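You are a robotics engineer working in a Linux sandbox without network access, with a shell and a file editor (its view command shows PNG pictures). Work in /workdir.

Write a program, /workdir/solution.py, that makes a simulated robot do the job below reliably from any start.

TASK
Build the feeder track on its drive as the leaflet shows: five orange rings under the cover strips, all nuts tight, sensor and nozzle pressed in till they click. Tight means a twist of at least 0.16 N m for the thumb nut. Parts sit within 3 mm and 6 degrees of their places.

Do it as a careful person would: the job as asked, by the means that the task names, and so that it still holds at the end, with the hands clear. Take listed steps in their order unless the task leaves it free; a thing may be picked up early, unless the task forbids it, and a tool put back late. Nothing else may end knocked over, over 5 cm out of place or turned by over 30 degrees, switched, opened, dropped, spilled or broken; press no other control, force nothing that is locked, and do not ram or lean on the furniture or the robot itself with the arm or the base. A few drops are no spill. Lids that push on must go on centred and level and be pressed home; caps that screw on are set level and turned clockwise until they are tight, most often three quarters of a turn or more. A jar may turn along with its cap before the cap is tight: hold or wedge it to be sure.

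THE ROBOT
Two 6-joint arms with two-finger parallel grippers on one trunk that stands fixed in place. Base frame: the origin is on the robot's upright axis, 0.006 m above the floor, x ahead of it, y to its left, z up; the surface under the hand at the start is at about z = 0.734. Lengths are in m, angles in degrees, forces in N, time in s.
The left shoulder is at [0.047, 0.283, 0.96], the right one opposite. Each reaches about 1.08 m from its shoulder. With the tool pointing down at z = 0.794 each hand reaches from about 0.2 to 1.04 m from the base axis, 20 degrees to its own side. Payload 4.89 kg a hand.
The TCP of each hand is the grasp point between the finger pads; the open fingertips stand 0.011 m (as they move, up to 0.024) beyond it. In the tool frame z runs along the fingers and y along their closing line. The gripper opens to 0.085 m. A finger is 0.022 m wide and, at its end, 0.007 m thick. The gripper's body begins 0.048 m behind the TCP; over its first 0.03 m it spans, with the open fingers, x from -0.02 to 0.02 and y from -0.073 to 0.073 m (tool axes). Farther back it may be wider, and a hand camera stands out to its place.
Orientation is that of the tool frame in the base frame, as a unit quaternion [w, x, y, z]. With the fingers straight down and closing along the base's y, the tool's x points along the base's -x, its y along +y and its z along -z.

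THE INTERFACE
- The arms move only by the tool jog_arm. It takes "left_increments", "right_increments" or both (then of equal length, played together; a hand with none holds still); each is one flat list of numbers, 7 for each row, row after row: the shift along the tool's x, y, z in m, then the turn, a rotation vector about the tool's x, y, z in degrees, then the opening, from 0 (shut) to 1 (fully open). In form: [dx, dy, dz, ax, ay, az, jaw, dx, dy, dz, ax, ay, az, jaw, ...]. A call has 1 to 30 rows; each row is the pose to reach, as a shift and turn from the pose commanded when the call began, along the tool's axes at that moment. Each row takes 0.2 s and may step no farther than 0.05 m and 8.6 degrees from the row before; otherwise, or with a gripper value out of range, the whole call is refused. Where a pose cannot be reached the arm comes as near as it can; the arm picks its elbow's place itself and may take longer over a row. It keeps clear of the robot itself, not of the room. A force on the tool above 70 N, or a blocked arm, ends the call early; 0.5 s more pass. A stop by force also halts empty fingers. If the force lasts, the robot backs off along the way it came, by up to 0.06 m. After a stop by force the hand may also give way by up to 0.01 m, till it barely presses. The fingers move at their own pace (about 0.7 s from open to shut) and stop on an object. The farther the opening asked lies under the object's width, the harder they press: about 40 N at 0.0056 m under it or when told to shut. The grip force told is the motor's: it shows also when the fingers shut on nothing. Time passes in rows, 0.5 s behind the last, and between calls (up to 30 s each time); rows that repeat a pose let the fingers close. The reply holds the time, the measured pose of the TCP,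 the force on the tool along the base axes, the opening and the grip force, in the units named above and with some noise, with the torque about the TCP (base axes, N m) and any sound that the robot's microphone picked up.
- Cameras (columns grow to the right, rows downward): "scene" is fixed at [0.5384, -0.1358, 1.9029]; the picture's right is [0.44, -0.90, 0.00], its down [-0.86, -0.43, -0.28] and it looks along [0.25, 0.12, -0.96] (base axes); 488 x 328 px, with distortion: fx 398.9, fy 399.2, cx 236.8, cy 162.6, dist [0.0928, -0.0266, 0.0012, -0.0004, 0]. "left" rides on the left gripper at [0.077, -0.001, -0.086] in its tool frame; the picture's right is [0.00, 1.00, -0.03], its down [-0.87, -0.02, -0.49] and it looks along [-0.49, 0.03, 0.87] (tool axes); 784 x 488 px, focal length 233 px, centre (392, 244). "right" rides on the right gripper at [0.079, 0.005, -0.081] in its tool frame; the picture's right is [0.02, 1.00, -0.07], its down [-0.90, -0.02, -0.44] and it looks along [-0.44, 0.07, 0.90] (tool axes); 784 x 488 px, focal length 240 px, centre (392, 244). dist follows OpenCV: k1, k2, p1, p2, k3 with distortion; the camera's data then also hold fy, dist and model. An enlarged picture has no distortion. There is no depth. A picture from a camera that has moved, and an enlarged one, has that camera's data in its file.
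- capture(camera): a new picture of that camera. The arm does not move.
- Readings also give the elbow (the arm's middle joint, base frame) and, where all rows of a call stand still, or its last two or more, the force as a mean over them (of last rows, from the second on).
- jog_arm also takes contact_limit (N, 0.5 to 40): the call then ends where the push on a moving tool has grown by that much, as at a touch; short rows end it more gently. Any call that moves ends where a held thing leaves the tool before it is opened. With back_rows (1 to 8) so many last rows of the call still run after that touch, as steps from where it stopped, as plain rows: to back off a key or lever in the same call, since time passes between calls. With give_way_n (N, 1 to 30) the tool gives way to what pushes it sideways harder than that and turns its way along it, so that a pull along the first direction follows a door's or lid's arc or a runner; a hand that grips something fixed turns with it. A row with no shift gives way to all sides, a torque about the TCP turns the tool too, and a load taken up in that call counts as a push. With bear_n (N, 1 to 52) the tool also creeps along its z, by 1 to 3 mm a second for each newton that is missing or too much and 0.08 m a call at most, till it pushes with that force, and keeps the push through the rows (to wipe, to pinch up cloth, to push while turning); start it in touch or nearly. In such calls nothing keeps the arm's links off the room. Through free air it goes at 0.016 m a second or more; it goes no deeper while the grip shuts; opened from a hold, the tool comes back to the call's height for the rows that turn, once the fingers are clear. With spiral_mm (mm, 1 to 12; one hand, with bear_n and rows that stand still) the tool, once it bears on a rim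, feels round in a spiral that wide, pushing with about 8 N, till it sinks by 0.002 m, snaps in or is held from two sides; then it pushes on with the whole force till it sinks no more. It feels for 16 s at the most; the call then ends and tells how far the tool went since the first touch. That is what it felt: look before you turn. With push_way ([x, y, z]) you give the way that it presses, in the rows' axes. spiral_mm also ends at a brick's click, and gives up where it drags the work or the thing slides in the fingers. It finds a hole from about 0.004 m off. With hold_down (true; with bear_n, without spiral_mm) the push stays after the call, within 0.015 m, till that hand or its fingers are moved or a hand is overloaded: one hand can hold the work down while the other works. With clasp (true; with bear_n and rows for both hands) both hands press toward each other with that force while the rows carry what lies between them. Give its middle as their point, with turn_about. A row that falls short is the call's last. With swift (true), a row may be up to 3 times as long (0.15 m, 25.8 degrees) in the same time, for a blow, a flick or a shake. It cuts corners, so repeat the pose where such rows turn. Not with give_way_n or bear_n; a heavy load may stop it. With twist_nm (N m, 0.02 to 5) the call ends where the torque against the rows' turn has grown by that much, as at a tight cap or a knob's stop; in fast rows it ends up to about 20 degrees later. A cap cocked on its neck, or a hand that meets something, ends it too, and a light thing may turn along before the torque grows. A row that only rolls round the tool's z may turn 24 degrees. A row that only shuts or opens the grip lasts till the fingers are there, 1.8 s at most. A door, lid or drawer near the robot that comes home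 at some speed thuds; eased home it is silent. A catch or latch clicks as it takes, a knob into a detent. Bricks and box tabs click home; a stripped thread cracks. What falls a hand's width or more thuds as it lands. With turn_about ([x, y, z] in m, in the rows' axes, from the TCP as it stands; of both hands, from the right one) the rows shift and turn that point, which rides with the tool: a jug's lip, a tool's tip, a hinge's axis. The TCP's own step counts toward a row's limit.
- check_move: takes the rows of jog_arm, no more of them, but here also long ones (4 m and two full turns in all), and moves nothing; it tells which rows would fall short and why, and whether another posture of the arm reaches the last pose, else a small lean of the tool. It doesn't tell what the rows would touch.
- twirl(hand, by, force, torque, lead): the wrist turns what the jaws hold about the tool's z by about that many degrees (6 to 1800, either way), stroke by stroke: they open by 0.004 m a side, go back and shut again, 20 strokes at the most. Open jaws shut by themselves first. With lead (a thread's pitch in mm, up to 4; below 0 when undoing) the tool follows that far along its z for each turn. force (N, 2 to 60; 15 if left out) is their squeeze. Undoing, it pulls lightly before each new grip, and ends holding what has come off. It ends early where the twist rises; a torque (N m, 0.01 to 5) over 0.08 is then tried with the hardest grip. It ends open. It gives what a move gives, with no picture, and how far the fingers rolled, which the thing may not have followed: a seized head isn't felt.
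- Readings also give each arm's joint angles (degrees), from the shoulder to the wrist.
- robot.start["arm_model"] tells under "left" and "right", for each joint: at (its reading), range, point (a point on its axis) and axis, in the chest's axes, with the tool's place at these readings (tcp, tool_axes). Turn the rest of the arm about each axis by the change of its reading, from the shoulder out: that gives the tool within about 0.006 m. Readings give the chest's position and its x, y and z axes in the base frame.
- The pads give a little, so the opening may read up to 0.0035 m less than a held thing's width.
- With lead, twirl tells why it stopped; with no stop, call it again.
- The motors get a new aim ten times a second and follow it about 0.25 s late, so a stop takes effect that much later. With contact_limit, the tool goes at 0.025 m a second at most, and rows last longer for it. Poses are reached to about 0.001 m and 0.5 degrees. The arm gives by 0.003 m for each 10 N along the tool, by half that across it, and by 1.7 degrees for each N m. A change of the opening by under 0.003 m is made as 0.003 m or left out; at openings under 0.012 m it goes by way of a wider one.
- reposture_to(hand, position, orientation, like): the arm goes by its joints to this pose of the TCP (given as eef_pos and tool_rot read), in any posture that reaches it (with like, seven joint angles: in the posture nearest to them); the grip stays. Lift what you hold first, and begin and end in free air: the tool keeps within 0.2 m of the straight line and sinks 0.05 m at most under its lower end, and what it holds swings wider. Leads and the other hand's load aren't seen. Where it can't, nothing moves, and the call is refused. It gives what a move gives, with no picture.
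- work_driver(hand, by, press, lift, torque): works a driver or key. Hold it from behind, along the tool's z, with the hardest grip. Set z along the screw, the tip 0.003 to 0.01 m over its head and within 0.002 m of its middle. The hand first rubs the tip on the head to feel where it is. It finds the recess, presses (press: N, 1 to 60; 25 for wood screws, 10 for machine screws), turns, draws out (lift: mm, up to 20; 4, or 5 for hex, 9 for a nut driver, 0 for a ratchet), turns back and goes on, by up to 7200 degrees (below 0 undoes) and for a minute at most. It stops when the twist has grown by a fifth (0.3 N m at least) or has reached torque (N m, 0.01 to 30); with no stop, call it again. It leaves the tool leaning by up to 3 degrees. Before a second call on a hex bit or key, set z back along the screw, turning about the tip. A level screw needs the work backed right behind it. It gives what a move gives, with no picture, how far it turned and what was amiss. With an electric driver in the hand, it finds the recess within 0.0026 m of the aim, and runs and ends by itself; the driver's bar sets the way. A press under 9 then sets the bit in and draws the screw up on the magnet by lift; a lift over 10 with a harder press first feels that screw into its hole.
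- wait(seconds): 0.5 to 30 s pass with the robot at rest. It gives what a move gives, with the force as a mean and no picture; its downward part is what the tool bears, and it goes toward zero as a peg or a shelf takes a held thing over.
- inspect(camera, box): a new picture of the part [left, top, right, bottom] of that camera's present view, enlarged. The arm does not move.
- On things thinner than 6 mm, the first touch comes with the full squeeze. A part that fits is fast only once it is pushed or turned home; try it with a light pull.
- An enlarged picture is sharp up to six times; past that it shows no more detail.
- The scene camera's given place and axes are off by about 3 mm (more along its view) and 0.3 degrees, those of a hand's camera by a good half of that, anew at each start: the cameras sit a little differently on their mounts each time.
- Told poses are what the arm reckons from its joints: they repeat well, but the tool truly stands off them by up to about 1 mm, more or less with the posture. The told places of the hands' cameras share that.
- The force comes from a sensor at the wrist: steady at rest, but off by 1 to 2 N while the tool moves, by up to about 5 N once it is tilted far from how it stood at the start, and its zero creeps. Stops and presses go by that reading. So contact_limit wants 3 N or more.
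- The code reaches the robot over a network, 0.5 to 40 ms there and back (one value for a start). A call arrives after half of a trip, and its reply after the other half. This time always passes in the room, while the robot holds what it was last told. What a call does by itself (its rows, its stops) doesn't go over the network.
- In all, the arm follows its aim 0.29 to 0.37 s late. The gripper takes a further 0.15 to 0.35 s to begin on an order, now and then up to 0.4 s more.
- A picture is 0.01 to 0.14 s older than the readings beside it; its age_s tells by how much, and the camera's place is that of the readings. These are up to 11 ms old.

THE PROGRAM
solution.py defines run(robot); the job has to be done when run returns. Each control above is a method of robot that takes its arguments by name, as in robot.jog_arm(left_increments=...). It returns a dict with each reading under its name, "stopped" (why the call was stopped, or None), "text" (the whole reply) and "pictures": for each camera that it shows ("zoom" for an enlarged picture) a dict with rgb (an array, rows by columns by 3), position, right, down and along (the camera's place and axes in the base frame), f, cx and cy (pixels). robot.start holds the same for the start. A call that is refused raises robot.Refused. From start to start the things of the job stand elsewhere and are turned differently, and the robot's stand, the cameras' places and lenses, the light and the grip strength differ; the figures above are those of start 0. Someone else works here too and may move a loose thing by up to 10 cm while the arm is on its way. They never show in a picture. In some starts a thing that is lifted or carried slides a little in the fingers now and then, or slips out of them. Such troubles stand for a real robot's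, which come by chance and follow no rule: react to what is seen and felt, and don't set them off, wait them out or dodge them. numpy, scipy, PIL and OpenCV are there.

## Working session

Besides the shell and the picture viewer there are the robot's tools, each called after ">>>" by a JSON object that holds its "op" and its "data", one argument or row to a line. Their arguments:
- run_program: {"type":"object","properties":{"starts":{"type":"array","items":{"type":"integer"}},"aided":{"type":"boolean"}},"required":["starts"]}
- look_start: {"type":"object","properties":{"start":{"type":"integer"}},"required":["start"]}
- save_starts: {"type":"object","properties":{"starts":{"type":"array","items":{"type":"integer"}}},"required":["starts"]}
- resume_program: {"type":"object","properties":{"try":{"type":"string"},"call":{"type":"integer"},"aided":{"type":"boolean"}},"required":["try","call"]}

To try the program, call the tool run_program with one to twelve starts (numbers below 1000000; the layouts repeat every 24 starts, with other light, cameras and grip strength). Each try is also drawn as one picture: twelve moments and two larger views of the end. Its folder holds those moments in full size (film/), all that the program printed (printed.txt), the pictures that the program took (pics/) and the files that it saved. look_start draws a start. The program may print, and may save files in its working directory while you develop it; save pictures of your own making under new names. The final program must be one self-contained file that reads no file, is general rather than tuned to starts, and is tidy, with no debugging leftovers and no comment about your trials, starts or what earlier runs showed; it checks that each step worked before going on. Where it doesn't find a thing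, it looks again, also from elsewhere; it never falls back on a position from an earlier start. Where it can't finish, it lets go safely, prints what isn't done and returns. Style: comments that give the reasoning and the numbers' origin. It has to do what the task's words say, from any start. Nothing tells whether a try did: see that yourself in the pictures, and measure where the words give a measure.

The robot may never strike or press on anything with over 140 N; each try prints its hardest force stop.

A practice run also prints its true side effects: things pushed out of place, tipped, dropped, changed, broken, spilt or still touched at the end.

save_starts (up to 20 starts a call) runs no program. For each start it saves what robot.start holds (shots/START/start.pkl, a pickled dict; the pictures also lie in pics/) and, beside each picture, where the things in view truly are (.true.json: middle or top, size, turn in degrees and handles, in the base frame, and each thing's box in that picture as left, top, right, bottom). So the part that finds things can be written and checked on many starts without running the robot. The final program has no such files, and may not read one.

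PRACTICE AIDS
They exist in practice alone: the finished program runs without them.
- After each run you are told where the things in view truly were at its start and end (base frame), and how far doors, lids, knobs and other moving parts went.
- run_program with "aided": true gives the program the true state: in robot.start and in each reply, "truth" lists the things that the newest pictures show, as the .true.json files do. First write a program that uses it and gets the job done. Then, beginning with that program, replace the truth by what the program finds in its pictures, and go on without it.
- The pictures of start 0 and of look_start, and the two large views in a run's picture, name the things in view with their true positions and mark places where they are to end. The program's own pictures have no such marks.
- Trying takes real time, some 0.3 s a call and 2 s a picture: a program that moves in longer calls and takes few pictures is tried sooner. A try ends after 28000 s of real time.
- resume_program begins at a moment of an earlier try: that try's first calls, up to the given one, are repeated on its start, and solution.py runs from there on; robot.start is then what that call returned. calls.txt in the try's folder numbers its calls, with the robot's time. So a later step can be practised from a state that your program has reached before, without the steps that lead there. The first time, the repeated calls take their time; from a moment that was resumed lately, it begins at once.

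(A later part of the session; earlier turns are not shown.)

```bash
cd /workdir && cat src/50_survey.py src/60_scene.py
```

```text
# ----------------------------------------------------------------------------------------------
# Finding things. Pictures laid onto a level chart give likely places; there each way a thing can
# lie is tried against the pictures' edges, and the best is fitted.
# ----------------------------------------------------------------------------------------------

SCALES = (0.93, 0.965, 1.0, 1.035, 1.07)
RACK_SCALES = (0.86, 0.895, *SCALES, 1.105, 1.14)      # the racks vary by themselves as well
# Small parts from above, in mm: their radius, that of their hole, and the height of what shows.
PATCHES = {"ring": (16, 11, 5), "nut": (11, 0, 13), "air": (14, 0, 22), "stop": (14, 0, 22)}


def colour_steps(tones):
    """Colour steps as complex numbers: their clarity (0..1) and twice their direction."""
    doubled = np.square((cv2.Sobel(tones, -1, 1, 0) + 1j * cv2.Sobel(tones, -1, 0, 1)) / 8).sum(-1)
    size = np.sqrt(np.abs(doubled))
    crest = np.maximum(size - 0.7 * cv2.GaussianBlur(size, (0, 0), 1.5) - 1, 0)     # no soft shadows
    return crest / (crest + CLEAR_EDGE / 2) * doubled / (np.abs(doubled) + 1e-6)


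def steps_toward(steps, degrees):
    turned = steps * np.exp(-2j * np.radians(degrees))
    return np.float32(np.maximum(turned.real - 0.7 * np.abs(turned.imag), 0))


def strongest(places, count):
    """The best of (score, x, y, heading, ...) without their near twins."""
    kept = []
    for place in sorted(places, reverse=True):
        if len(kept) < count and all(np.hypot(place[1] - x, place[2] - y) > 0.012
                                     or abs(wrap(2 * (place[3] - a))) > 24 for _, x, y, a, *_ in kept):
            kept.append(place)
    return kept


class Chart:
    """A level grid over the work area, onto which pictures are laid."""

    def __init__(self, views, low=(0.35, -0.95), high=(1.30, 0.95), cell=2 * MM):
        self.views, self.low, self.cell, self.kept = views, np.array(low), cell, {}
        self.cells = np.stack(np.meshgrid(*map(np.arange, low, high, [cell] * 2)), -1)

    def points(self, z):
        return np.dstack([self.cells, np.full(self.cells.shape[:2], z)])

    def mean(self, z, image_of, treat=lambda laid: laid):
        """The views' mean at height z; what lies straight under a camera counts most."""
        points = self.points(z)
        total, weights = np.zeros(points.shape[:2], np.complex64), np.full(points.shape[:2], 0.02)
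        for view in self.views:
            rows, columns = np.nonzero(view.shows(view.project(points[::8, ::8])))
            if len(rows):
                part = tuple(slice(max(8 * at.min() - 8, 0), 8 * at.max() + 8) for at in (rows, columns))
                pixels, height = view.project(points[part]), view.eye[2] - z
                blurred = cv2.GaussianBlur(image_of(view), (0, 0), 0.4 * self.cell * view.f / height)
                weight = (height ** 2 / np.square(points[part] - view.eye).sum(-1)) ** 4
                weight *= cv2.erode(np.uint8(view.shows(pixels)), None)
                total[part] += weight * treat(view.read(blurred, pixels))
                weights[part] += weight
        return total / weights

    def edges(self, z):
        """Colour steps that truly lie at height z add up; others fade."""
        level = round(z / (2 * MM))
        if level not in self.kept:
            self.kept[level] = np.complex64(self.mean(z, lambda view: view.tone, colour_steps))
        return self.kept[level]

    def shade(self, z, colour):
        return np.float32(self.mean(z, lambda view: view.maps[colour]).real)

    def patches(self, shade, radius, hole):
        """Places (score, x, y, heading) of round patches that stand out from their ground."""
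        n = int(1.6 * radius / self.cell)
        r = np.hypot(*np.mgrid[-n:n + 1, -n:n + 1]) * self.cell
        patch = (r <= radius) & (r >= hole)
        ground = (r <= 1.6 * radius) & ~patch
        score = cv2.filter2D(shade, -1, patch / patch.sum() - ground / ground.sum())
        peaks = (score > 0.1) & (score == cv2.dilate(score, np.ones((7, 7), np.uint8)))
        return [(s, x, y, 0) for s, (x, y) in zip(score[peaks], self.cells[peaks])]

    def scan(self, edges, shade, headings, rate):
        """Places (score, x, y, heading) where rate(edges along, edges across, shade) is highest."""
        places = []
        left, top, columns, rows = cv2.boundingRect(View.grown(np.uint8(shade > 0.4), 20))
        edges, shade = (image[top:top + rows, left:left + columns] for image in (edges, shade))
        low = self.low + self.cell * np.array([left, top])
        for degrees in headings if rows else ():
            R = turn(Z, -degrees)[:2, :2]
            corners = np.array([[0, 0], [columns, 0], [0, rows], [columns, rows]]) @ R.T
            images = steps_toward(edges, degrees + 90), steps_toward(edges, degrees), shade
            score = rate(*(cv2.warpAffine(image, np.c_[R, -corners.min(0)], np.int32(np.ptp(corners, axis=0)))
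                           for image in images))
            for _ in range(3):
                _, best, _, at = cv2.minMaxLoc(score)
                cv2.circle(score, at, 6, 0, -1)
                places.append((best, *(low + self.cell * (at + corners.min(0)) @ R), degrees))
        return places

    def rectangles(self, edges, shade, length, width, headings=range(0, 180, 2)):
        a, b = round(length / self.cell / 2), round(width / self.cell / 2)

        def rate(along, across, inside):
            sides = cv2.dilate(cv2.blur(along, (2 * a + 1, 1)), np.ones((2, 1), np.uint8)) + 0.02
            ends = cv2.dilate(cv2.blur(across, (1, 2 * b - 1)), np.ones((1, 3), np.uint8)) + 0.1
            return (np.roll(sides, b, 0) * np.roll(sides, -b, 0) * np.roll(ends, a, 1)
                    * np.roll(ends, -a, 1) * cv2.blur(inside, (2 * a - 1, 2 * b - 1)) ** 2)

        return self.scan(edges, shade, headings, rate)

    def border(self, edges, shade, length, headings):
        """The pose of the best straight edge that has the shade on its left (+y) and not on its right."""
        n = round(length / self.cell)

        def rate(along, _, inside):
            band = cv2.blur(inside, (n, 15))
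            return cv2.blur(along, (n, 1)) * np.roll(band, -8, 0) * (1.2 - np.roll(band, 8, 0))

        _, x, y, degrees = max(self.scan(edges, shade, headings, rate))
        return shift(x, y, 0) @ turn(Z, degrees)


def best_views(views, point, count):
    """The views that show a point most steeply."""
    showing = [view for view in views if view.shows(view.project(point), 15)]
    return sorted(showing, key=lambda view: angle(view.eye - point, Z))[:count]


def resized(thing, views, reaches, sigmas, size_sigma, others=()):
    """The thing with its pose and its size fitted."""
    T = fit(thing.shape, thing.T, views, reaches, sigmas, blockers=others, size_sigma=size_sigma)
    grown = np.linalg.norm(T[:3, 0])
    return Thing(thing.kind, round(thing.scale * grown, 4), pose(T[:3, :3] / grown, T[:3, 3]))


def find_drive(views):
    """The drive and its edge score: by its base plate's outline first, then by all its edges."""
    # The views agree best at the height of the low things' edges, some 10 mm over the table.
    coarse, chart = Chart(views, cell=4 * MM), Chart(views)
    z = max(np.arange(0.69, 0.81, 0.005), key=lambda z: np.square(abs(coarse.edges(z))).sum())
    table = z - 0.010
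    edges, grey = chart.edges(z - 0.003), chart.shade(z, "grey")
    tried = []
    for scale in SCALES:
        outlines = chart.rectangles(edges, grey, *kit_shape("drive", scale).size[:2], range(-134, -45, 2))
        for _, x, y, degrees in strongest(outlines, 3):
            drive = Thing("drive", scale, shift(x, y, table + DRIVE_HEIGHT * scale * MM) @ turn(Z, degrees))
            near = best_views(views, drive.middle, 6)
            drive = resized(drive, near, (5, 4, 3, 2, 1.5, 1), (5, 5, 8, 0.01, 0.01, 3), 3)
            tried.append((edge_score(drive.shape, drive.T, near, 1), drive))
    return max(tried, key=lambda pair: pair[0])


def likeness(thing, views, tolerance, others=()):
    """How well a thing matches the pictures (0..1), by its edges and its colour."""
    def share(colour, points):
        shades = [view.maps[colour][view.silhouette(points) > view.hidden] for view in views]
        return sum(map(np.sum, shades)) / (sum(map(len, shades)) + 1)

    kind, outlines = KINDS[thing.kind], thing.outlines
    coloured = min(share(kind.colour, outlines) / kind.share, 1)
    if thing.kind == "nozzle":      # its blue cap tells it from a nut, and its top from its foot
        coloured = min(share("brass", outlines[:3]) / kind.share, 0.5 + 5 * share("blue", outlines[3:]), 1)
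    return edge_score(thing.shape, thing.T, views, tolerance, others) * coloured


def resting(kind, scale, rotation, place):
    """A thing turned so, with its centroid over the place and its lowest point at that height."""
    shape = kit_shape(kind, scale)
    foot = [*apply(rotation, shape.centroid)[:2], apply(rotation, shape.corners)[:, 2].min()]
    return Thing(kind, scale, shift(np.subtract(place, foot)) @ rotation)


def ways_to_lie(kind, scale, place, headings):
    for axis, degrees in KINDS[kind].lies:
        alike = KINDS[kind].period if degrees % 180 == 0 else 360
        for yaw in sorted({h % alike if alike else 0 for h in headings}):
            yield resting(kind, scale, turn(Z, yaw) @ turn(axis, degrees), place)


def grid(x, y, z):
    """Offsets of up to so many mm along each axis, 1.5 mm apart (3 mm in height)."""
    steps = [step * np.arange(-(span // step), span // step + 1) for span, step in zip((x, y, z), (1.5, 1.5, 3))]
    return np.array(list(itertools.product(*steps))) * MM


def recognise(guesses, views, offsets, others=(), tolerance=1.0):
    """Shifts each guess to where it suits the pictures, fits the best few; gives (likeness, thing)."""
    guesses = list(guesses)
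    ranked = []
    for guess in guesses:
        found, count = np.zeros(len(offsets)), 5
        for view in views:
            points, _, normals = (a[::3] for a in edges_in(view, guess.shape, guess.T, others))
            found += view.rough_steps(points + offsets[:, None], normals, guesses[0].middle).sum(1)
            count += len(points)
        ranked.append((found.max() / count + 0.01 * guess.T[2, 2], guess.at(shift(offsets[found.argmax()]) @ guess.T)))
    fitted, reaches = [], (3, 2, 1.5, 1, tolerance, tolerance)
    for _, guess in sorted(ranked, key=lambda pair: -pair[0])[:4]:
        if "rack" in guess.kind:
            guess = resized(guess, views, (5, 4) + reaches, (5, 5, 0.3, 0.01, 0.01, 3), 3, others)
        else:
            guess = guess.at(fit(guess.shape, guess.T, views, reaches, (5, 5, 3, 2, 2, 15), blockers=others))
        fitted.append((likeness(guess, views, tolerance, others), guess))
    # From above some things look the same either way up; in doubt they count as upright.
    return max(fitted, key=lambda pair: pair[0] + 0.015 * pair[1].T[2, 2])


def overlap(a, b):
    """Whether two things would fill the same room."""
    def inside(a, b):
        core = a.shape.centroid + 0.6 * (a.shape.skin - a.shape.centroid)
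        points = apply(inverse(b.T) @ a.T, core)
        slack = 3 * MM if a.shape.is_long == b.shape.is_long and a.kind != "ring" else 0
        return np.mean(np.min([solid.depth(points) for solid in b.shape.solids], 0) < slack)
    return max(inside(a, b), inside(b, a)) > 0.25


def likely_places(kind, scale, chart, floors, allowed):
    """Places (score, x, y, heading, floor, scale) where a thing of this kind may lie."""
    colour, count = KINDS[kind].colour, KINDS[kind].count
    if not kit_shape(kind, scale).is_long:
        radius, hole, z = np.multiply(PATCHES.get(kind, (9, 0, 8)), scale * MM)
        return strongest([(*place, floor, scale) for floor in floors for place in
                          chart.patches(chart.shade(floor + z, colour) * allowed, radius, hole)], 8 + 3 * count)
    places = []
    for lie in KINDS[kind].lies:
        found = []
        for floor in floors:
            slab = resting(kind, scale, turn(*lie), (0, 0, floor)).outlines[0]
            edges, shade = chart.edges(slab[:, 2].max()), chart.shade(slab[:, 2].max(), colour) * allowed
            for size in RACK_SCALES if "rack" in kind else [scale]:
                length, width, _ = np.ptp(slab, axis=0) * size / scale
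                found += [(*place, floor, size) for place in chart.rectangles(edges, shade, length, width)]
        places += strongest(found, (6 if lie is UPRIGHT else 1) + 2 * count)
    return places


def find_things(kind, count, scale, chart, floors, allowed, known):
    """The best matches of a kind, so many at most, that keep clear of the known things."""
    matches, chosen = [], []
    is_long = kit_shape(kind, scale).is_long
    for _, x, y, degrees, floor, size in likely_places(kind, scale, chart, floors, allowed):
        place = np.array([x, y, floor])
        near = best_views(chart.views, place, 3)
        if not near:
            continue
        guesses = ways_to_lie(kind, size, place, [degrees, degrees + 180] if is_long else range(0, 360, 15))
        hiding = [t for t in known if ("drive" in t.kind or "rack" in kind)
                  and np.linalg.norm(t.middle - place) < 0.18]
        matches.append(recognise(guesses, near, grid(3, 3, 6) if is_long else grid(12, 12, 6), hiding))
        chosen = []
        for score, thing in sorted(matches, key=lambda pair: -pair[0]):
            others = [t for t in known if "rack" not in t.kind + kind] + [t for _, t in chosen]
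            if score > 0.7 * KINDS[kind].likeness and not any(overlap(thing, t) for t in others):
                chosen.append((score, thing))
        if len(chosen) >= count and chosen[count - 1][0] > 0.92 * KINDS[kind].likeness:
            break
    log("found", kind, [round(score, 2) for score, _ in chosen])  #DEV
    return [thing for _, thing in chosen[:count]]


# ----------------------------------------------------------------------------------------------
# The scene: what lies where, and moving and looking among it
# ----------------------------------------------------------------------------------------------

class Scene:
    def __init__(self, robot):
        self.robot = robot
        self.hands = [Hand(robot, "left"), Hand(robot, "right")]
        self.busy = set(self.hands)     # the hands that are not parked
        self.table = 0.75               # a safe guess, for the first moves only
        self.drive = self.leaflet = self.table_edge = None
        self.loose = []                 # parts, racks and holder, in the base frame
        self.built = []                 # parts on the drive, in the drive's frame
        self.cluttered = None           # a chart, and where on it the table is not bare
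        self.failures = []              # tool poses at which something went wrong

    @property
    def scale(self):
        return self.drive.scale

    def assembly(self):
        body = Thing("drive body", self.scale, self.drive.T)
        return [self.drive, body] + [part.at(self.drive.T @ part.T) for part in self.built]

    def things(self):
        return (self.assembly() if self.drive else []) + self.loose

    def relief(self, margin, without=None):
        things = [thing for thing in self.things() + [self.leaflet] if thing and thing is not without]
        return Relief(self.table, things, margin)

    # ------------------------------------------------------------------------------ moving

    def travel(self, hand, goal, stride=0.04):
        """Moves through free air, no higher than need be: a part that slips then falls less far."""
        for other in self.busy - {hand}:
            self.park(other)
        self.busy = {hand}
        self.fly(hand, goal, stride)

    def fly(self, hand, goal, stride=0.04):
        def hump(needs):
            needs = ndimage.maximum_filter1d(np.maximum(needs, 0), 3)
            return np.minimum(np.maximum.accumulate(needs), np.maximum.accumulate(needs[::-1])[::-1])

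        hand.take_bearings()
        # A part that nobody has seen yet, or that has been moved, may stand 30 mm high.
        relief, path = Relief(self.table + 0.02, self.things(), 0.015), hand.sweep(hand.aim, goal)
        for _ in range(2):
            if self.leaflet:
                backs = hump([0.012 - self.leaflet_gap(hand.skin(T)) for T in path])
                path = [shift(-back * self.leaflet.T[:3, 1]) @ T for back, T in zip(backs, path)]
            lifts = hump([0.018 - relief.headroom(hand.skin(T)) for T in path])
            path = [hand.within_reach(raised(T, lift)) for lift, T in zip(lifts, path)]
        # Straight up and straight down at the ends, as far as the arm's reach allows.
        up, down = ([hand.within_reach(raised(end, share * (top[2, 3] - end[2, 3]))) for share in (0.3, 0.7)]
                    for end, top in ((hand.aim, path[0]), (goal, path[-1])))
        if not hand.move(*up, *path, *down[::-1], goal, stride=stride) or apart(hand.pose, goal)[0] > 0.01:
            raise Trouble(f"the {hand.side} arm stopped on its way: {hand.reply['stopped']}")

    def leaflet_gap(self, points):
        x, y, z = apply(inverse(self.leaflet.T), points).T
        return np.where((abs(x) < 0.25) & (z < 0.32), z / np.tan(np.radians(62)) - y, 1).min()

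    def park(self, hand):
        """Before its own shoulder a hand is out of the other's way and clear of the table."""
        self.fly(hand, shift(0.45, 0.5 if hand.side == "left" else -0.5, self.table + 0.3) @ POINTING_DOWN)
        self.busy.discard(hand)

    def hand_near(self, point):
        return self.hands[int(point[1] < 0)]

    # ------------------------------------------------------------------------------ looking

    def viewpoint(self, hand, point, distance, sight):
        """A tool pose from which the camera sees the point along about that line of sight."""
        outward = Posture(hand.side, shift(point) @ POINTING_DOWN).outward
        yaw, options = yaw_of(hand.aim), []
        for lean, turned in itertools.product(range(-10, 41, 10), range(-180, 180, 15)):
            R = attitude(leaning(outward, lean), yaw + turned)
            for slant, farther in itertools.product(range(-20, 46, 5), (1, 1.25, 1.6)):
                ray = unit(unit(sight) + np.tan(np.radians(slant)) * outward)
                x, y, z = ray @ R[:3, :3]
                ahead, aside = np.degrees(np.arctan2([-x, y], z))
                if -2 < ahead < 32 and abs(aside) < 35:     # where no finger is in the picture
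                    cost = (abs(slant) + 30 * farther + 0.08 * abs(turned) + 0.2 * abs(lean)
                            + 0.2 * abs(ahead - 12) + 0.05 * abs(aside))
                    eye = point - farther * distance * ray
                    options.append((cost, pose(R[:3, :3], eye - R[:3, :3] @ hand.mount[:3, 3])))
        poses = np.array([T for _, T in sorted(options, key=lambda option: option[0])])
        relief = self.relief(0.015)
        walls = Relief(self.table, self.assembly() if self.drive else [], 0.004)
        for T in poses[Posture(hand.side, poses).feasible(0.002)]:
            ray = np.linspace(point, apply(T, hand.mount[:3, 3]), 30)
            in_sight = walls.headroom(ray) > 0 or walls.headroom(ray[:1]) <= 0
            if in_sight and relief.headroom(hand.skin(T)) > 0.018:
                return T
        raise Trouble(f"the {hand.side} camera cannot get a view of {np.round(point, 2)}")

    def look(self, hand, point, distance, sight=-Z):
        self.travel(hand, self.viewpoint(hand, np.asarray(point), distance, sight))

    def overview(self, points):
        """Wide pictures from 0.35 m over the points, one arm's first."""
        views = []
        for point in sorted(points, key=lambda point: self.hand_near(point) not in self.busy):
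            hand = self.hand_near(point)
            self.look(hand, point, 0.35)
            if hand.grey is None:
                hand.mount = true_mount(hand.finger_pictures(), hand.told_mount)
            views.append(hand.view(point, 0.21))
            if hand.grey is None:
                hand.grey = np.median(views[-1].rgb[::4, ::4], axis=(0, 1))
        return views

    def find_the_drive(self):
        views = []
        for x, ys in ((0.83, (0.26, 0.08)), (0.7, (0.15, 0.45)), (0.95, (0.45, 0.15))):
            views += self.overview([(x, side * y, self.table) for y in ys for side in (1, -1)])
            score, drive = find_drive(views)
            log("drive", round(score, 2), drive.scale, drive.T[:3, 3])  #DEV
            if score > 0.62:
                self.drive, self.table = drive, drive.corners[:, 2].min()
                return views
        raise Trouble("the drive is nowhere to be seen")

    def table_points(self, rows, columns):
        """Points on the table in the drive's axes, in a snaking order."""
        return [apply(self.drive.T, [x, y, self.table - self.drive.T[2, 3]])
                for n, y in enumerate(rows) for x in columns[::-1 if n % 2 else 1]]

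    def survey(self):
        for hand in self.hands:
            self.park(hand)
        views = self.find_the_drive()
        views += self.overview(self.table_points((0.21, 0, -0.21), np.linspace(-0.44, 0.44, 5)))
        chart, yaw = Chart(views), heading(self.drive.T[:3, 0])
        edges = chart.edges(self.table)
        along, across, _ = np.moveaxis(apply(inverse(self.drive.T), chart.points(self.table)), -1, 0)

        bare = (abs(along) < 0.45) & (abs(across) < 0.2) & (cv2.blur(abs(edges), (31, 31)) < 0.05)
        for hand in self.hands:
            pixels = [(view, view.project(chart.points(self.table)[bare][::7])) for view in views if view.hand is hand]
            hand.grey = np.median(np.vstack([view.rgb[tuple(np.int32(at[view.shows(at)]).T[::-1])]
                                             for view, at in pixels]), axis=0)

        turns = yaw + np.arange(-25, 25, 0.5)
        foot = chart.border(edges, chart.shade(self.table, "pale") * (across > 0.1) * (abs(along) < 0.6), 0.452, turns)
        self.leaflet = Thing("leaflet", 1, raised(foot, self.table))
        in_front = (across < -0.12) & (abs(along) < 0.6)
        self.table_edge = chart.border(edges * in_front, np.full(edges.shape, 0.5, np.float32), 0.8, turns)
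        points = chart.points(self.table)
        on_table = (abs(along) < 0.5) & (abs(across) < 0.33) & (apply(inverse(self.table_edge), points)[..., 1] > 0.02)
        self.cluttered = chart, ~on_table | (cv2.blur(abs(chart.edges(self.table + 0.01)), (9, 9)) > 0.06)
        for kind in KINDS:
            self.loose += self.search(kind, KINDS[kind].count, chart)
        dev_survey(self, chart)  #DEV

    def search(self, kind, count, chart):
        """Things of a kind on the table and its racks, apart from those already known."""
        points = chart.points(self.table)
        x, y, _ = np.moveaxis(apply(inverse(self.leaflet.T), points), -1, 0)
        allowed = ((y < 0) | (abs(x) > 0.24)) & (apply(inverse(self.table_edge), points)[..., 1] > -0.06)
        allowed &= abs(apply(inverse(self.drive.T), points)[..., 0]) < 0.64
        # Parts lie on the table, on a rack's board (6 mm) or on its battens (14 mm).
        floors = self.table + np.array([0] if kind in ("big rack", "ring rack", "holder") else [0.002, 0.012])
        return find_things(kind, count, self.scale, chart, floors, allowed, self.things())

    def stopovers(self, part):
        """Poses on bare table in which a part may be let go, and whether it topples from each."""
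        chart, cluttered = self.cluttered
        points = chart.points(self.table)
        taken = cluttered | (self.relief(0.01, without=part).under(points) > self.table + MM)
        free = ndimage.distance_transform_edt(~taken) * chart.cell
        turns = [(lie, False) for lie in KINDS[part.kind].lies] + [((X, tilt), True) for tilt in TOPPLES.get(part.kind, ())]
        lying = [(resting(part.kind, part.scale, turn(Z, yaw) @ turn(*lie), (0, 0, height * MM)), topples)
                 for lie, topples in turns for yaw in range(0, 360, 15) for height in ((1, 5, 9) if topples else (0,))]
        # Roomy spots near the part and well within an arm's reach come first.
        merit = (np.minimum(free, part.shape.size[0] / 2 + 0.03) - 0.05 * np.linalg.norm(points - part.middle, axis=-1)
                 - 0.3 * np.maximum(np.linalg.norm(abs(points[..., :2]) - abs(ARM_BASE[:2]), axis=-1) - 0.82, 0))
        found = []
        for _ in range(5):
            spot = points[np.unravel_index(merit.argmax(), merit.shape)]
            merit[np.linalg.norm(points - spot, axis=-1) < 0.12] = -1
            for thing, topples in lying:
                cells = (apply(thing.T, thing.shape.skin)[:, :2] + spot[:2] - chart.low) / chart.cell
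                if ndimage.map_coordinates(free, cells.T[::-1], order=0).min() > 0.012:
                    found.append((shift(spot) @ thing.T, topples))
        return [T for T, _ in found], [topples for _, topples in found]
```

```bash
cd /workdir && cat src/70_grips.py src/80_builder.py
```

```text
# ----------------------------------------------------------------------------------------------
# Choosing a grip that works both where a part lies and where it has to go
# ----------------------------------------------------------------------------------------------

# A pinch, in the part's frame and in mm: the closing line, the way the fingers point, the width,
# the spots that may come between the pads, how far the tips may pass them (best first), and the
# steepest slant of the fingers with which the part can still be built in.
Pinch = collections.namedtuple("Pinch", "across toward width spots depths slant")
BLOCK_PINCHES = [Pinch(X, -Z, 19.8, [(0, 0, 22)], (9, 6, 3), 55), Pinch(Y, -Z, 31.7, [(0, 0, 24)], (5, 3), 55)]
PINCHES = {
    "bed": [Pinch(Y, -Z, 59, [(x, 0, 4) for x in (0, -9, 9, -18, 18)], (9, 6, 3), 35)],
    "rail": [Pinch(Y, -Z, 12.8, [(x, 0, 5.5) for x in (0, -12, 12, -24, 24)], (4.2, 3, 1.5), 25)]
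    + [Pinch(Z, side * Y, 9, [(x, 0, 0) for x in (0, -24, 24)], (5, 2), -1) for side in (-1, 1)],
    "strip": [Pinch(Y, -Z, 2.8, [(0, 7, 11)], (6.5, 4), 30),
              Pinch(Z, -Y, 3, [(-28, 6, 1.5), (28, 6, 1.5)], (4, 2.5), -1),
              Pinch(Z, Y, 3, [(0, -3, 1.5)], (5, 3), -1)],
    "stop": BLOCK_PINCHES,
    "air": BLOCK_PINCHES,
    "ring": [Pinch(X, -Z, 31.9, [(0, 0, 3.5)], (1.5, 0.5), 12)],
    "nut": [Pinch(X, -Z, 21.6, [(0, 0, 12)], (6, 4, 2), 50)],
    "nozzle": [Pinch(X, -Z, 13.8, [(0, 0, z) for z in (30, 33)], (7, 5, 3), 55)],
    "sensor": [Pinch(X, -Z, 13.8, [(0, 0, z) for z in (29, 32, 35)], (7, 5, 3), 55)],
}
SLANTS = [0, 3, 6, 9, 12, 16, *range(20, 181, 5)]

# Let go at one of these tilts, a part falls upright: its centroid is then inside its lowest edge.
TOPPLES = {"ring": (60, 70), "strip": (-60, 60, 67), "rail": (-45, 45)}

Hold = collections.namedtuple("Hold", "cost width tool builds")      # tool: its pose in the part's frame
Plan = collections.namedtuple("Plan", "cost hand width take goal")   # poses of the tool and of the part


@functools.lru_cache(None)
def holds(kind, scale):
    found, k = [], scale * MM
    # Long parts beyond the upright hand's reach can only be taken with the hand leant across them.
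    leans = (0, -4, 4, -8, 8, -12, 12, -16, 16) if kit_shape(kind, scale).is_long else (0,)
    for number, pinch in enumerate(PINCHES[kind]):
        slants = sorted({side * slant for slant in SLANTS for side in (-1, 1) if slant <= 40 or len(leans) == 1})
        for side, slant, lean in itertools.product((-1, 1), slants, leans):
            y = side * pinch.across
            R = turn(y, slant) @ pose(np.c_[np.cross(y, pinch.toward), y, pinch.toward]) @ turn(X, lean)
            asides = (0, -4, 4, -7, 7) if slant % 90 and len(leans) == 1 else (0,)
            for spot, depth, aside in itertools.product(pinch.spots, pinch.depths, asides):
                cost = (2 * number + 0.2 * np.linalg.norm(np.subtract(spot, pinch.spots[0]))
                        + 3 * pinch.depths.index(depth) + 0.6 * abs(aside) + 3 * abs(lean))
                tool = shift(k * np.array(spot)) @ R @ shift(aside * MM, 0, k * depth - fingertip(k * pinch.width))
                found.append(Hold(cost, k * pinch.width, tool, abs(slant) <= pinch.slant))
    return found


def twins(kind, T):
    """The poses in which a part looks just as it does in this one."""
    return [T @ turn(Z, degrees) for degrees in range(0, 360, KINDS[kind].period or 15)]


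def backed(T, distance):
    """A tool pose drawn back as steeply as the gap between its fingers allows."""
    return shift(distance * unit(Z - T[2, 1] * T[:3, 1])) @ T


def bites(part, hold):
    """Whether the hand would meet the part anywhere but with its pads."""
    opening = round(hold.width / MM) + (6 if part.shape.is_long else 1)
    points = apply(hold.tool, np.vstack(hand_skin(opening)))
    return any(solid.depth(points).min() < 0 for solid in part.shape.solids)


class Room:
    """Tells whether the hand fits in somewhere."""

    def __init__(self, scene, without=None):
        self.fine, self.coarse = scene.relief(1 * MM, without), scene.relief(7 * MM, without)
        self.failures = scene.failures

    def fits(self, hand, T, width):
        skins = [hand_skin(round(opening / MM)) for opening in (width, open_for(width))]
        return (hand.reaches(T)
                and all(self.fine.headroom(apply(T, fingers)) > 0.6 * MM for fingers, _ in skins)
                and self.coarse.headroom(apply(T, skins[1][1])) > 5 * MM
                and self.coarse.headroom(arm_skin(hand.side, T)) > 10 * MM)

    def costs(self, hand, tools, widths):
        """For tool poses (holds by poses): how awkward each is, infinite where it plainly fails."""
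        posture = Posture(hand.side, tools)
        tilt = np.degrees(np.arccos(np.clip(-tools[..., 2, 2], -1, 1)))
        costs = (0.2 * tilt + (tilt / 12) ** 2 + np.maximum(abs(posture.roll) - 120, 0) / 25
                 + 100 * np.maximum(posture.stretch - 0.78, 0))
        costs[~posture.feasible() | (tilt > 70)] = np.inf
        at = np.nonzero(np.isfinite(costs))
        tools, widths = tools[at], widths[at[0]]

        def heights(relief, points):
            points = points @ np.swapaxes(tools[:, :3, :3], 1, 2) + tools[:, None, :3, 3]
            return (points[..., 2] - relief.under(points)).min(1, initial=1)

        corners = np.array([(x, y, 1) for x in (-1, 1) for y in (-1, 1)])
        tips = corners * np.c_[0 * widths + 0.011, widths / 2 + FINGER_GAP + 0.007, fingertip(widths)][:, None]
        camera = corners * [0.034, 0.028, -0.068] + [0.082, 0, 0]
        costs[at] += np.where((heights(self.fine, tips) < 0.6 * MM) | (heights(self.coarse, camera) < 5 * MM),
                              np.inf, 2 * (heights(self.coarse, tips) < 0))
        for T in self.failures:
            is_near = np.linalg.norm(tools[:, :3, 3] - T[:3, 3], axis=1) < 0.02
            costs[at] += 4 * (is_near & ((tools[:, :3, :3] * T[:3, :3]).sum((1, 2)) > 2.9))
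        return costs


class Planner:
    """Finds the grip for a part: straight to its seat, or to a stopover for a better grip."""

    STOPOVER = 25       # what setting a part down and taking it again costs

    def __init__(self, scene, part):
        self.scene, self.part, self.room = scene, part, Room(scene, part)
        self.holds = holds(part.kind, part.scale)
        self.own, self.widths, self.tools, self.builds = map(np.array, zip(*self.holds))
        start = part.T
        if not KINDS[part.kind].period and abs(start[2, 2]) < 0.95:     # round and lying: make its x level
            start = start @ turn(Z, heading(start[2, :2]) + 90)
        self.starts = twins(part.kind, start)
        self.taking = self.costs(self.starts)

    def costs(self, poses):
        """Hands by holds by the part's poses."""
        return np.array([np.hstack([self.room.costs(hand, (T @ self.tools)[:, None], self.widths)
                                    for T in poses]) for hand in self.scene.hands])

    def best(self, starts, taking, goals, giving):
        """The cheapest pair of ends that stands the close check; ends that fail it are struck out."""
        totals = self.own + taking.min(2) + giving.min(2)
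        while np.isfinite(totals.min()):
            h, n = at = np.unravel_index(totals.argmin(), totals.shape)
            hand, hold = self.scene.hands[h], self.holds[n]
            start, goal = taking[at].argmin(), giving[at].argmin()
            if not self.room.fits(hand, starts[start] @ hold.tool, hold.width):
                taking[h, n, start] = np.inf
            elif not self.room.fits(hand, goals[goal] @ hold.tool, hold.width):
                giving[h, n, goal] = np.inf
            elif bites(self.part, hold):
                giving[at] = np.inf
            else:
                return Plan(totals[at], hand, hold.width, starts[start] @ hold.tool,
                            goals[goal] @ inverse(starts[start]) @ self.part.T)
            totals[at] = hold.cost + taking[at].min() + giving[at].min()
        return None

    def plan(self, seat, lift):
        """A plan, or None, and whether it leads to the seat, which is entered from so far above."""
        seats = twins(self.part.kind, seat)
        seating = self.costs(seats) + 0.3 * self.costs([raised(T, lift) for T in seats])
        seating[:, ~self.builds] = np.inf
        if self.part.kind == "ring":    # the fingers have to stand over the rails
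            seating[:, :, [abs(T[:3, 0] @ seat[:3, 1]) < 0.99 for T in seats]] = np.inf
        direct = self.best(self.starts, self.taking, seats, seating)
        if direct and direct.cost < self.STOPOVER + 10:
            return direct, True

        # From the seat backward: what it costs to go on from each stopover, by up to two more.
        stops, topples = self.scene.stopovers(self.part)
        if not stops:
            return direct, True
        stopping, onward = self.costs(stops), np.where(topples, 10, np.inf)
        for _ in range(3):
            ending = np.minimum(seating.min(2), (stopping + onward).min(2) + self.STOPOVER)
            onward = np.where(topples, 10, (stopping + (self.own + ending)[..., None]).min((0, 1)))
        detour = self.best(self.starts, self.taking, stops, stopping + onward + self.STOPOVER)
        return (detour, False) if detour and (not direct or detour.cost < direct.cost) else (direct, True)


# ----------------------------------------------------------------------------------------------
# Handling parts: looking at them closely, taking them, setting them down
# ----------------------------------------------------------------------------------------------

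CLOSE_REACHES = (2, 1.5, 1, 0.7, 0.5, 0.4)
PRESENT = 0.5       # a close picture of a part scores 0.7 and more; of its empty place, near nothing


def levelled(thing):
    """The pose without such tilts as make less than a millimetre across the thing."""
    up = thing.T[2, :3] * (abs(thing.T[2, :3]) * thing.shape.size > 0.9 * MM)
    return about(thing.middle, swing(thing.T[:3, :3] @ unit(up), Z)) @ thing.T


class Handler(Scene):
    def neighbours(self, thing):
        """The other things that are near enough to hide some of this one."""
        return [other for other in self.things() if other is not thing and "rack" not in other.kind
                and np.linalg.norm(other.middle - thing.middle) < (other.shape.size[0] + thing.shape.size[0]) / 2 + 0.06]

    def examine(self, part):
        """Measures a part from two sides; gives the views."""
        hand, views, others = self.hand_near(part.middle), [], self.neighbours(part)
        outward = Posture(hand.side, shift(part.middle) @ POINTING_DOWN).outward
        aside = unit(np.cross(Z, part.T[:3, 0] if part.shape.is_long else outward))
        for side in (-1, 1):
            self.look(hand, part.middle, 0.2 if part.shape.is_long else 0.16, 0.5 * side * aside + 0.25 * outward - Z)
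            views.append(hand.view(part.corners, 0.012))
        foot = [*apply(part.T, part.shape.centroid)[:2], part.corners[:, 2].min()]
        headings = heading(part.T[:3, 0]) + np.arange(0, 360, 180 if part.shape.is_long else 15)
        guesses = [part, *ways_to_lie(part.kind, self.scale, foot, np.round(headings))]
        score, found = recognise(guesses, views, grid(5, 5, 9), others, 0.5)
        log("examine", part.kind, score, mmd(inverse(part.T) @ found.T), dev_err(found))  #DEV
        dev_pic("exam", views, [(found.shape, found.T)])  #DEV
        if score < PRESENT:
            self.loose.remove(part)
            self.look_for(part.kind, part.middle)
            raise Trouble("the part is not where it was")
        part.T = levelled(found)
        return views

    def take(self, part, plan, views):
        hand, in_part, others = plan.hand, inverse(part.T) @ plan.take, self.neighbours(part)
        hand.jaw = open_for(plan.width)
        self.travel(hand, hand.within_reach(backed(plan.take, 0.032)))
        views = [view for view in views if view.hand is hand] + [hand.view(part.corners, 0.012)]
        part.T = fit(part.shape, part.T, views, CLOSE_REACHES, (2, 2, 0.5, 0.01, 0.01, 3), blockers=others)
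        log("hover", likeness(part, views[-1:], 0.5, others), dev_err(part), "tilt", angle(part.T[:3, 2], Z))  #DEV
        dev_pic("hover", views[-1:], [(part.shape, part.T)])  #DEV
        if likeness(part, views[-1:], 0.5, others) < 0.8 * PRESENT:
            raise Trouble("the part has been moved")
        take = part.T @ in_part
        hand.home_in(hand.within_reach(backed(take, 0.022)))
        short = hand.approach(take)
        if short < 2 * MM:
            hand.grip(0)
        log("gripped", short, hand.opening, plan.width, hand.force, mmd(inverse(take) @ hand.pose))  #DEV
        if short > 2 * MM or abs(hand.opening - plan.width) > 2 * MM:
            self.failures.append(take)
            raise Trouble("the fingers did not get hold of the part")
        # The pads centre the part between them; along their faces it stays where it was.
        hand.load = part.at(shift(apply(inverse(hand.pose), take[:3, 3]) * [1, 0, 1]) @ inverse(in_part))
        self.loose.remove(part)
        hand.move(hand.within_reach(raised(hand.aim, 0.02)), stride=0.01)

    def measure_load(self, hand):
        """Finds how the part sits in the fingers: it may have slid along the pads or turned on them."""
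        load = hand.load
        views = [hand.view(load.at(hand.pose @ load.T).corners, 0.008).from_tool()]
        found = load.at(fit(load.shape, load.T, views, CLOSE_REACHES, (0.7, 0.3, 0.5, 1, 2, 1)))
        score = likeness(found, views, 0.5)
        log("load", score, np.round((found.middle - load.middle) * 1000, 2), rotation_vector(found.T @ inverse(load.T)), dev_err(found.at(hand.pose @ found.T)))  #DEV
        dev_pic("load", views, [(found.shape, found.T)])  #DEV
        if score < PRESENT:
            raise Trouble("the part sits askew in the fingers")
        hand.load = found

    def put_down(self, hand, goal):
        """Sets the load on the table in this pose."""
        tool = goal @ inverse(hand.load.T)
        self.travel(hand, hand.within_reach(raised(tool, 0.035)))
        hand.take_bearings()
        short = hand.approach(tool)
        log("put down", short, mmd(goal))  #DEV
        if short > 8 * MM:
            self.failures.append(tool)
            raise Trouble("something lies where the part was to be set down")
        self.loose.append(hand.let_go())


# ----------------------------------------------------------------------------------------------
# Building
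# ----------------------------------------------------------------------------------------------

TIGHT = 0.16        # N m, as the task asks
SAFE_TWIST = 0.35   # the shut pads slip on a nut at about 0.27 N m; a stronger grip stops here


class Builder(Handler):
    def measure_drive(self):
        hand, views = self.hand_near(self.drive.middle), []
        for x, y in ((-0.5, 0.7), (-0.5, -0.2), (0.5, -0.2), (0.5, 0.7)):
            self.look(hand, self.drive.T[:3, 3], 0.2, self.drive.T[:3, :3] @ [x, y, -1])
            views.append(hand.view(self.drive.corners, 0.005))
        self.drive = resized(self.drive, views, (3,) + CLOSE_REACHES, (3, 3, 4, 0.01, 0.01, 1), 2)
        self.table = self.drive.corners[:, 2].min()
        self.loose = [thing if "rack" in thing.kind else Thing(thing.kind, self.scale, thing.T) for thing in self.loose]
        dev_pic("drive", views[:2], [(self.drive.shape, self.drive.T)])  #DEV
        log("drive", self.scale, mmd(self.drive.T), self.table)  #DEV

    def track_shape(self):
        """The drive with all that has been built on it."""
        shapes = [(self.drive.shape, np.eye(4))] + [(part.shape, part.T) for part in self.built]
        return Shape([solid.moved(T) for shape, T in shapes for solid in shape.solids],
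                     [hole.moved(T) for shape, T in shapes for hole in shape.holes])

    def sight_seat(self, step, hand, goal, hover):
        """Looks at the seat from both sides, in the very posture that is to reach it: that takes
        the arm's own errors out. Gives the change to the drive's pose."""
        aside = unit(hover[:3, 1] * [1, 1, 0]) * (hand.opening / 2 + 0.024)
        seat = apply(goal, hand.load.shape.corners * ([0.55, 1, 1] if hand.load.shape.is_long else 1))
        entry = np.c_[seat[:, :2], np.full(len(seat), self.drive.T[2, 3] + step.entry * MM)]
        views = []
        for side in sorted((-1, 1), key=lambda side: side * aside @ (hover - hand.pose)[:3, 3]):
            self.travel(hand, self.clear_of_track(hand, shift(side * aside) @ hover))
            views.append(hand.view(np.vstack([seat, entry]), 0.008))
            views[-1].hidden |= View.grown(views[-1].silhouette(hand.load.at(hand.pose @ hand.load.T).outlines), 10)
        track = self.track_shape()
        T = fit(track, self.drive.T, views, CLOSE_REACHES, (1, 1, 0.6, 0.01, 0.01, 0.2))
        log("track", edge_score(track, T, views, 0.5), mmd(inverse(self.drive.T) @ T))  #DEV
        dev_pic("guide", views, [(track, T)])  #DEV
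        change = T @ inverse(self.drive.T)
        for block in [part.at(T @ part.T) for part in self.built if part.kind == step.guide]:
            found = fit(block.shape, block.T, views, CLOSE_REACHES, (1, 1, 0.3, 0.01, 0.01, 3))
            log("block", edge_score(block.shape, found, views, 0.5), mmd(inverse(block.T) @ found))  #DEV
            change = shift((found - block.T)[:3, 3]) @ change
        return change

    def clear_of_track(self, hand, T):
        relief = self.relief(0.012)
        for _ in range(2):
            T = hand.within_reach(raised(T, max(0.009 - relief.headroom(hand.skin(T)), 0)))
        return T

    def poses_over(self, point, hand, lean, width, room):
        """The longest run of poses, 6 degrees apart and clockwise, with the fingertips at the point."""
        outward = Posture(hand.side, shift(point) @ POINTING_DOWN).outward
        middle = attitude(leaning(outward, lean), heading(outward)) @ shift(0, 0, -fingertip(width))
        poses = [shift(point) @ turn(Z, -degrees) @ middle for degrees in range(-162, 163, 6)]
        runs = itertools.groupby(poses, lambda T: room.fits(hand, T, width) and hand.reaches(raised(T, 0.012)))
        return max((list(run) for fits, run in runs if fits), key=len, default=[])

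    def tighten(self, nut, hand):
        """Runs a nut down its stud and tightens it, stroke by stroke; gives the hand that did it.

        Where no arm reaches the stud upright, the leaning hand swings round it."""
        width, room = nut.shape.size[0], Room(self)
        options = [(self.poses_over(apply(nut.T, Z * (4.5 + 0.1 * lean) * MM), other, lean, width, room), other, lean)
                   for lean in (0, 8, 14, 20, 28) for other in self.hands]
        stroke, hand, lean = max(options, key=lambda o: min(len(o[0]), 40) - 0.3 * o[2] + 5 * (o[1] is hand))
        log("stroke", len(stroke) * 6, hand.side, lean)  #DEV
        if len(stroke) < 5:
            raise Trouble("no hand can turn the nut")
        rows = stroke if lean else stroke[::3]      # a plain roll may go three times as fast
        back = [raised(T, 1.2 * MM) for T in rows[::-1]]    # so each stroke bears down with 3 N
        hand.jaw = open_for(width)
        self.travel(hand, hand.within_reach(raised(back[-1], 0.035)))
        hand.home_in(hand.within_reach(raised(back[-1], 0.024)))
        if hand.approach(back[-1]) > 2 * MM:
            raise Trouble("the fingers do not get round the nut")
        # Six turns bring it down onto the strip. There the pads slip before the thread can suffer.
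        for _ in range(int(10 * 60 / len(stroke))):
            free = hand.moment[2]
            hand.grip(0)
            if abs(hand.opening - width) > 2 * MM:
                raise Trouble("the nut is not on its stud")
            hand.play(rows, twist_nm=SAFE_TWIST)
            twist = abs(hand.moment[2] - free)
            log("  stroke", twist, hand.force, hand.reply["stopped"])  #DEV
            hand.grip(open_for(width))
            hand.play(back[np.argmin([apart(T, hand.aim)[1] for T in back]):] + back[-1:])
            if twist > TIGHT / 2:
                break
        # A slow stroke makes it as tight as the grip allows, and proves the twist on its way.
        slow = [about(nut.middle, turn(Z, -degrees)) @ rows[0] for degrees in range(0, min(6 * len(stroke) - 6, 58), 2)]
        for _ in range(3):
            free = hand.moment[2]
            hand.grip(0)
            hand.play(slow, twist_nm=max(1.15 * TIGHT - (hand.moment[2] - free), 0.05))
            is_tight = "torque" in (hand.reply["stopped"] or "")
            log("  proof", is_tight, apart(hand.pose, rows[0])[1], hand.moment[2] - free)  #DEV
            hand.play(slow[np.argmin([apart(T, hand.aim)[1] for T in slow]):], twist_nm=SAFE_TWIST + TIGHT)
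            log("  after", hand.moment[2] - free, hand.reply["stopped"])  #DEV
            hand.grip(open_for(width))
            if is_tight:
                hand.let_go()
                return hand
            hand.move(back[-1])
        raise Trouble("the nut does not get tight")

    def press_home(self, part, hand, above):
        """Presses on a part's top with the shut fingers until it clicks; gives the hand that did it."""
        top, room = apply(part.T, Z * part.shape.high[2]), Room(self)
        for lean, hand in itertools.product(range(0, 31, 2), sorted(self.hands, key=lambda other: other is not hand)):
            poses = self.poses_over(top, hand, lean, 0, room)
            if poses:
                break
        else:
            raise Trouble("no hand can press on the part")
        home = poses[len(poses) // 2]
        hand.jaw = 0
        self.loose.append(part.at(raised(part.T, above)))
        self.travel(hand, hand.within_reach(raised(home, above + 0.015)))
        self.loose.pop()
        hand.home_in(hand.within_reach(raised(home, above + 0.005)))
        hand.approach(home)
        log("touch", (hand.pose - home)[:3, 3] * 1000)  #DEV
        for push in (10, 20, 30, 40, 50):
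            hand.play([hand.aim] * 8, bear_n=push, push_way=list(-hand.aim[2, :3]))
            log("press", push, (hand.pose - home)[:3, 3] * 1000, hand.force, hand.opening, hand.reply["text"].split("]]")[-1].replace("\n", " "), [k for k in hand.reply if "left" not in k and "right" not in k])  #DEV
        hand.move(raised(hand.aim, 0.03))
        hand.let_go()
        return hand

    def mount(self, step, hand, goal, lift):
        hover = self.clear_of_track(hand, raised(goal @ inverse(hand.load.T), lift + 0.009))
        change = self.sight_seat(step, hand, goal, hover)
        self.travel(hand, hover)
        self.measure_load(hand)
        goal = change @ goal
        tool = goal @ inverse(hand.load.T)
        hand.home_in(hand.within_reach(raised(tool, hover[2, 3] - tool[2, 3] - 0.006)))
        if step.kind == "ring":
            above = hand.approach(tool)
        else:
            hand.approach(raised(tool, lift + MM))
            above = hand.set_down(tool[2, 3])
        log("lowered", above, np.round(self.drive.T[:3, :3].T @ (hand.pose - tool)[:3, 3] * 1000, 2), hand.force, hand.moment)  #DEV
        if above > (lift - 3 * MM if step.kind in ("nut", "nozzle", "sensor") else 2.5 * MM):
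            raise Trouble("the part does not go down into its seat")
        goal[2, 3] = (change @ self.drive.T)[2, 3] + step.place[2] * self.scale * MM
        part = hand.let_go().at(goal)
        if step.kind == "nut":
            hand = self.tighten(part, hand)
        elif step.guide:
            hand = self.press_home(part, hand, above)
        others = [thing.at(change @ thing.T) for thing in self.assembly()]
        views = [hand.view(part.corners, 0.008)]
        part.T = fit(part.shape, part.T, views, CLOSE_REACHES, (2, 2, 0.2, 0.01, 0.01, 3), blockers=others)
        log("seated", likeness(part, views, 0.5, others), mmd(inverse(goal) @ part.T), dev_err(part))  #DEV
        dev_pic("seated", views, [(part.shape, part.T)])  #DEV

    def build(self, step):
        k = self.scale * MM
        place = shift(k * np.array(step.place)) @ turn(Z, step.yaw)
        seat, lift = self.drive.T @ place, k * (step.entry - step.place[2])
        if step.kind == "ring":     # no finger fits between the rails: it is let go as it enters them
            seat, lift = raised(seat, lift - 0.8 * MM), 0
        for _ in range(3):
            part = min((t for t in self.loose if t.kind == step.kind), key=lambda t: np.linalg.norm(t.middle - seat[:3, 3]))
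            views = self.examine(part)
            plan, is_direct = Planner(self, part).plan(seat, lift + 2 * MM)
            if not plan:
                raise Trouble("no plan")
            log("plan", plan.hand.side, is_direct, plan.cost, angle(plan.take[:3, 2], -Z), angle((plan.goal @ inverse(part.T) @ plan.take)[:3, 2], -Z))  #DEV
            self.take(part, plan, views)
            if is_direct:
                self.mount(step, plan.hand, plan.goal, lift)
                self.built.append(Thing(step.kind, self.scale, place))
                return
            self.put_down(plan.hand, plan.goal)
```

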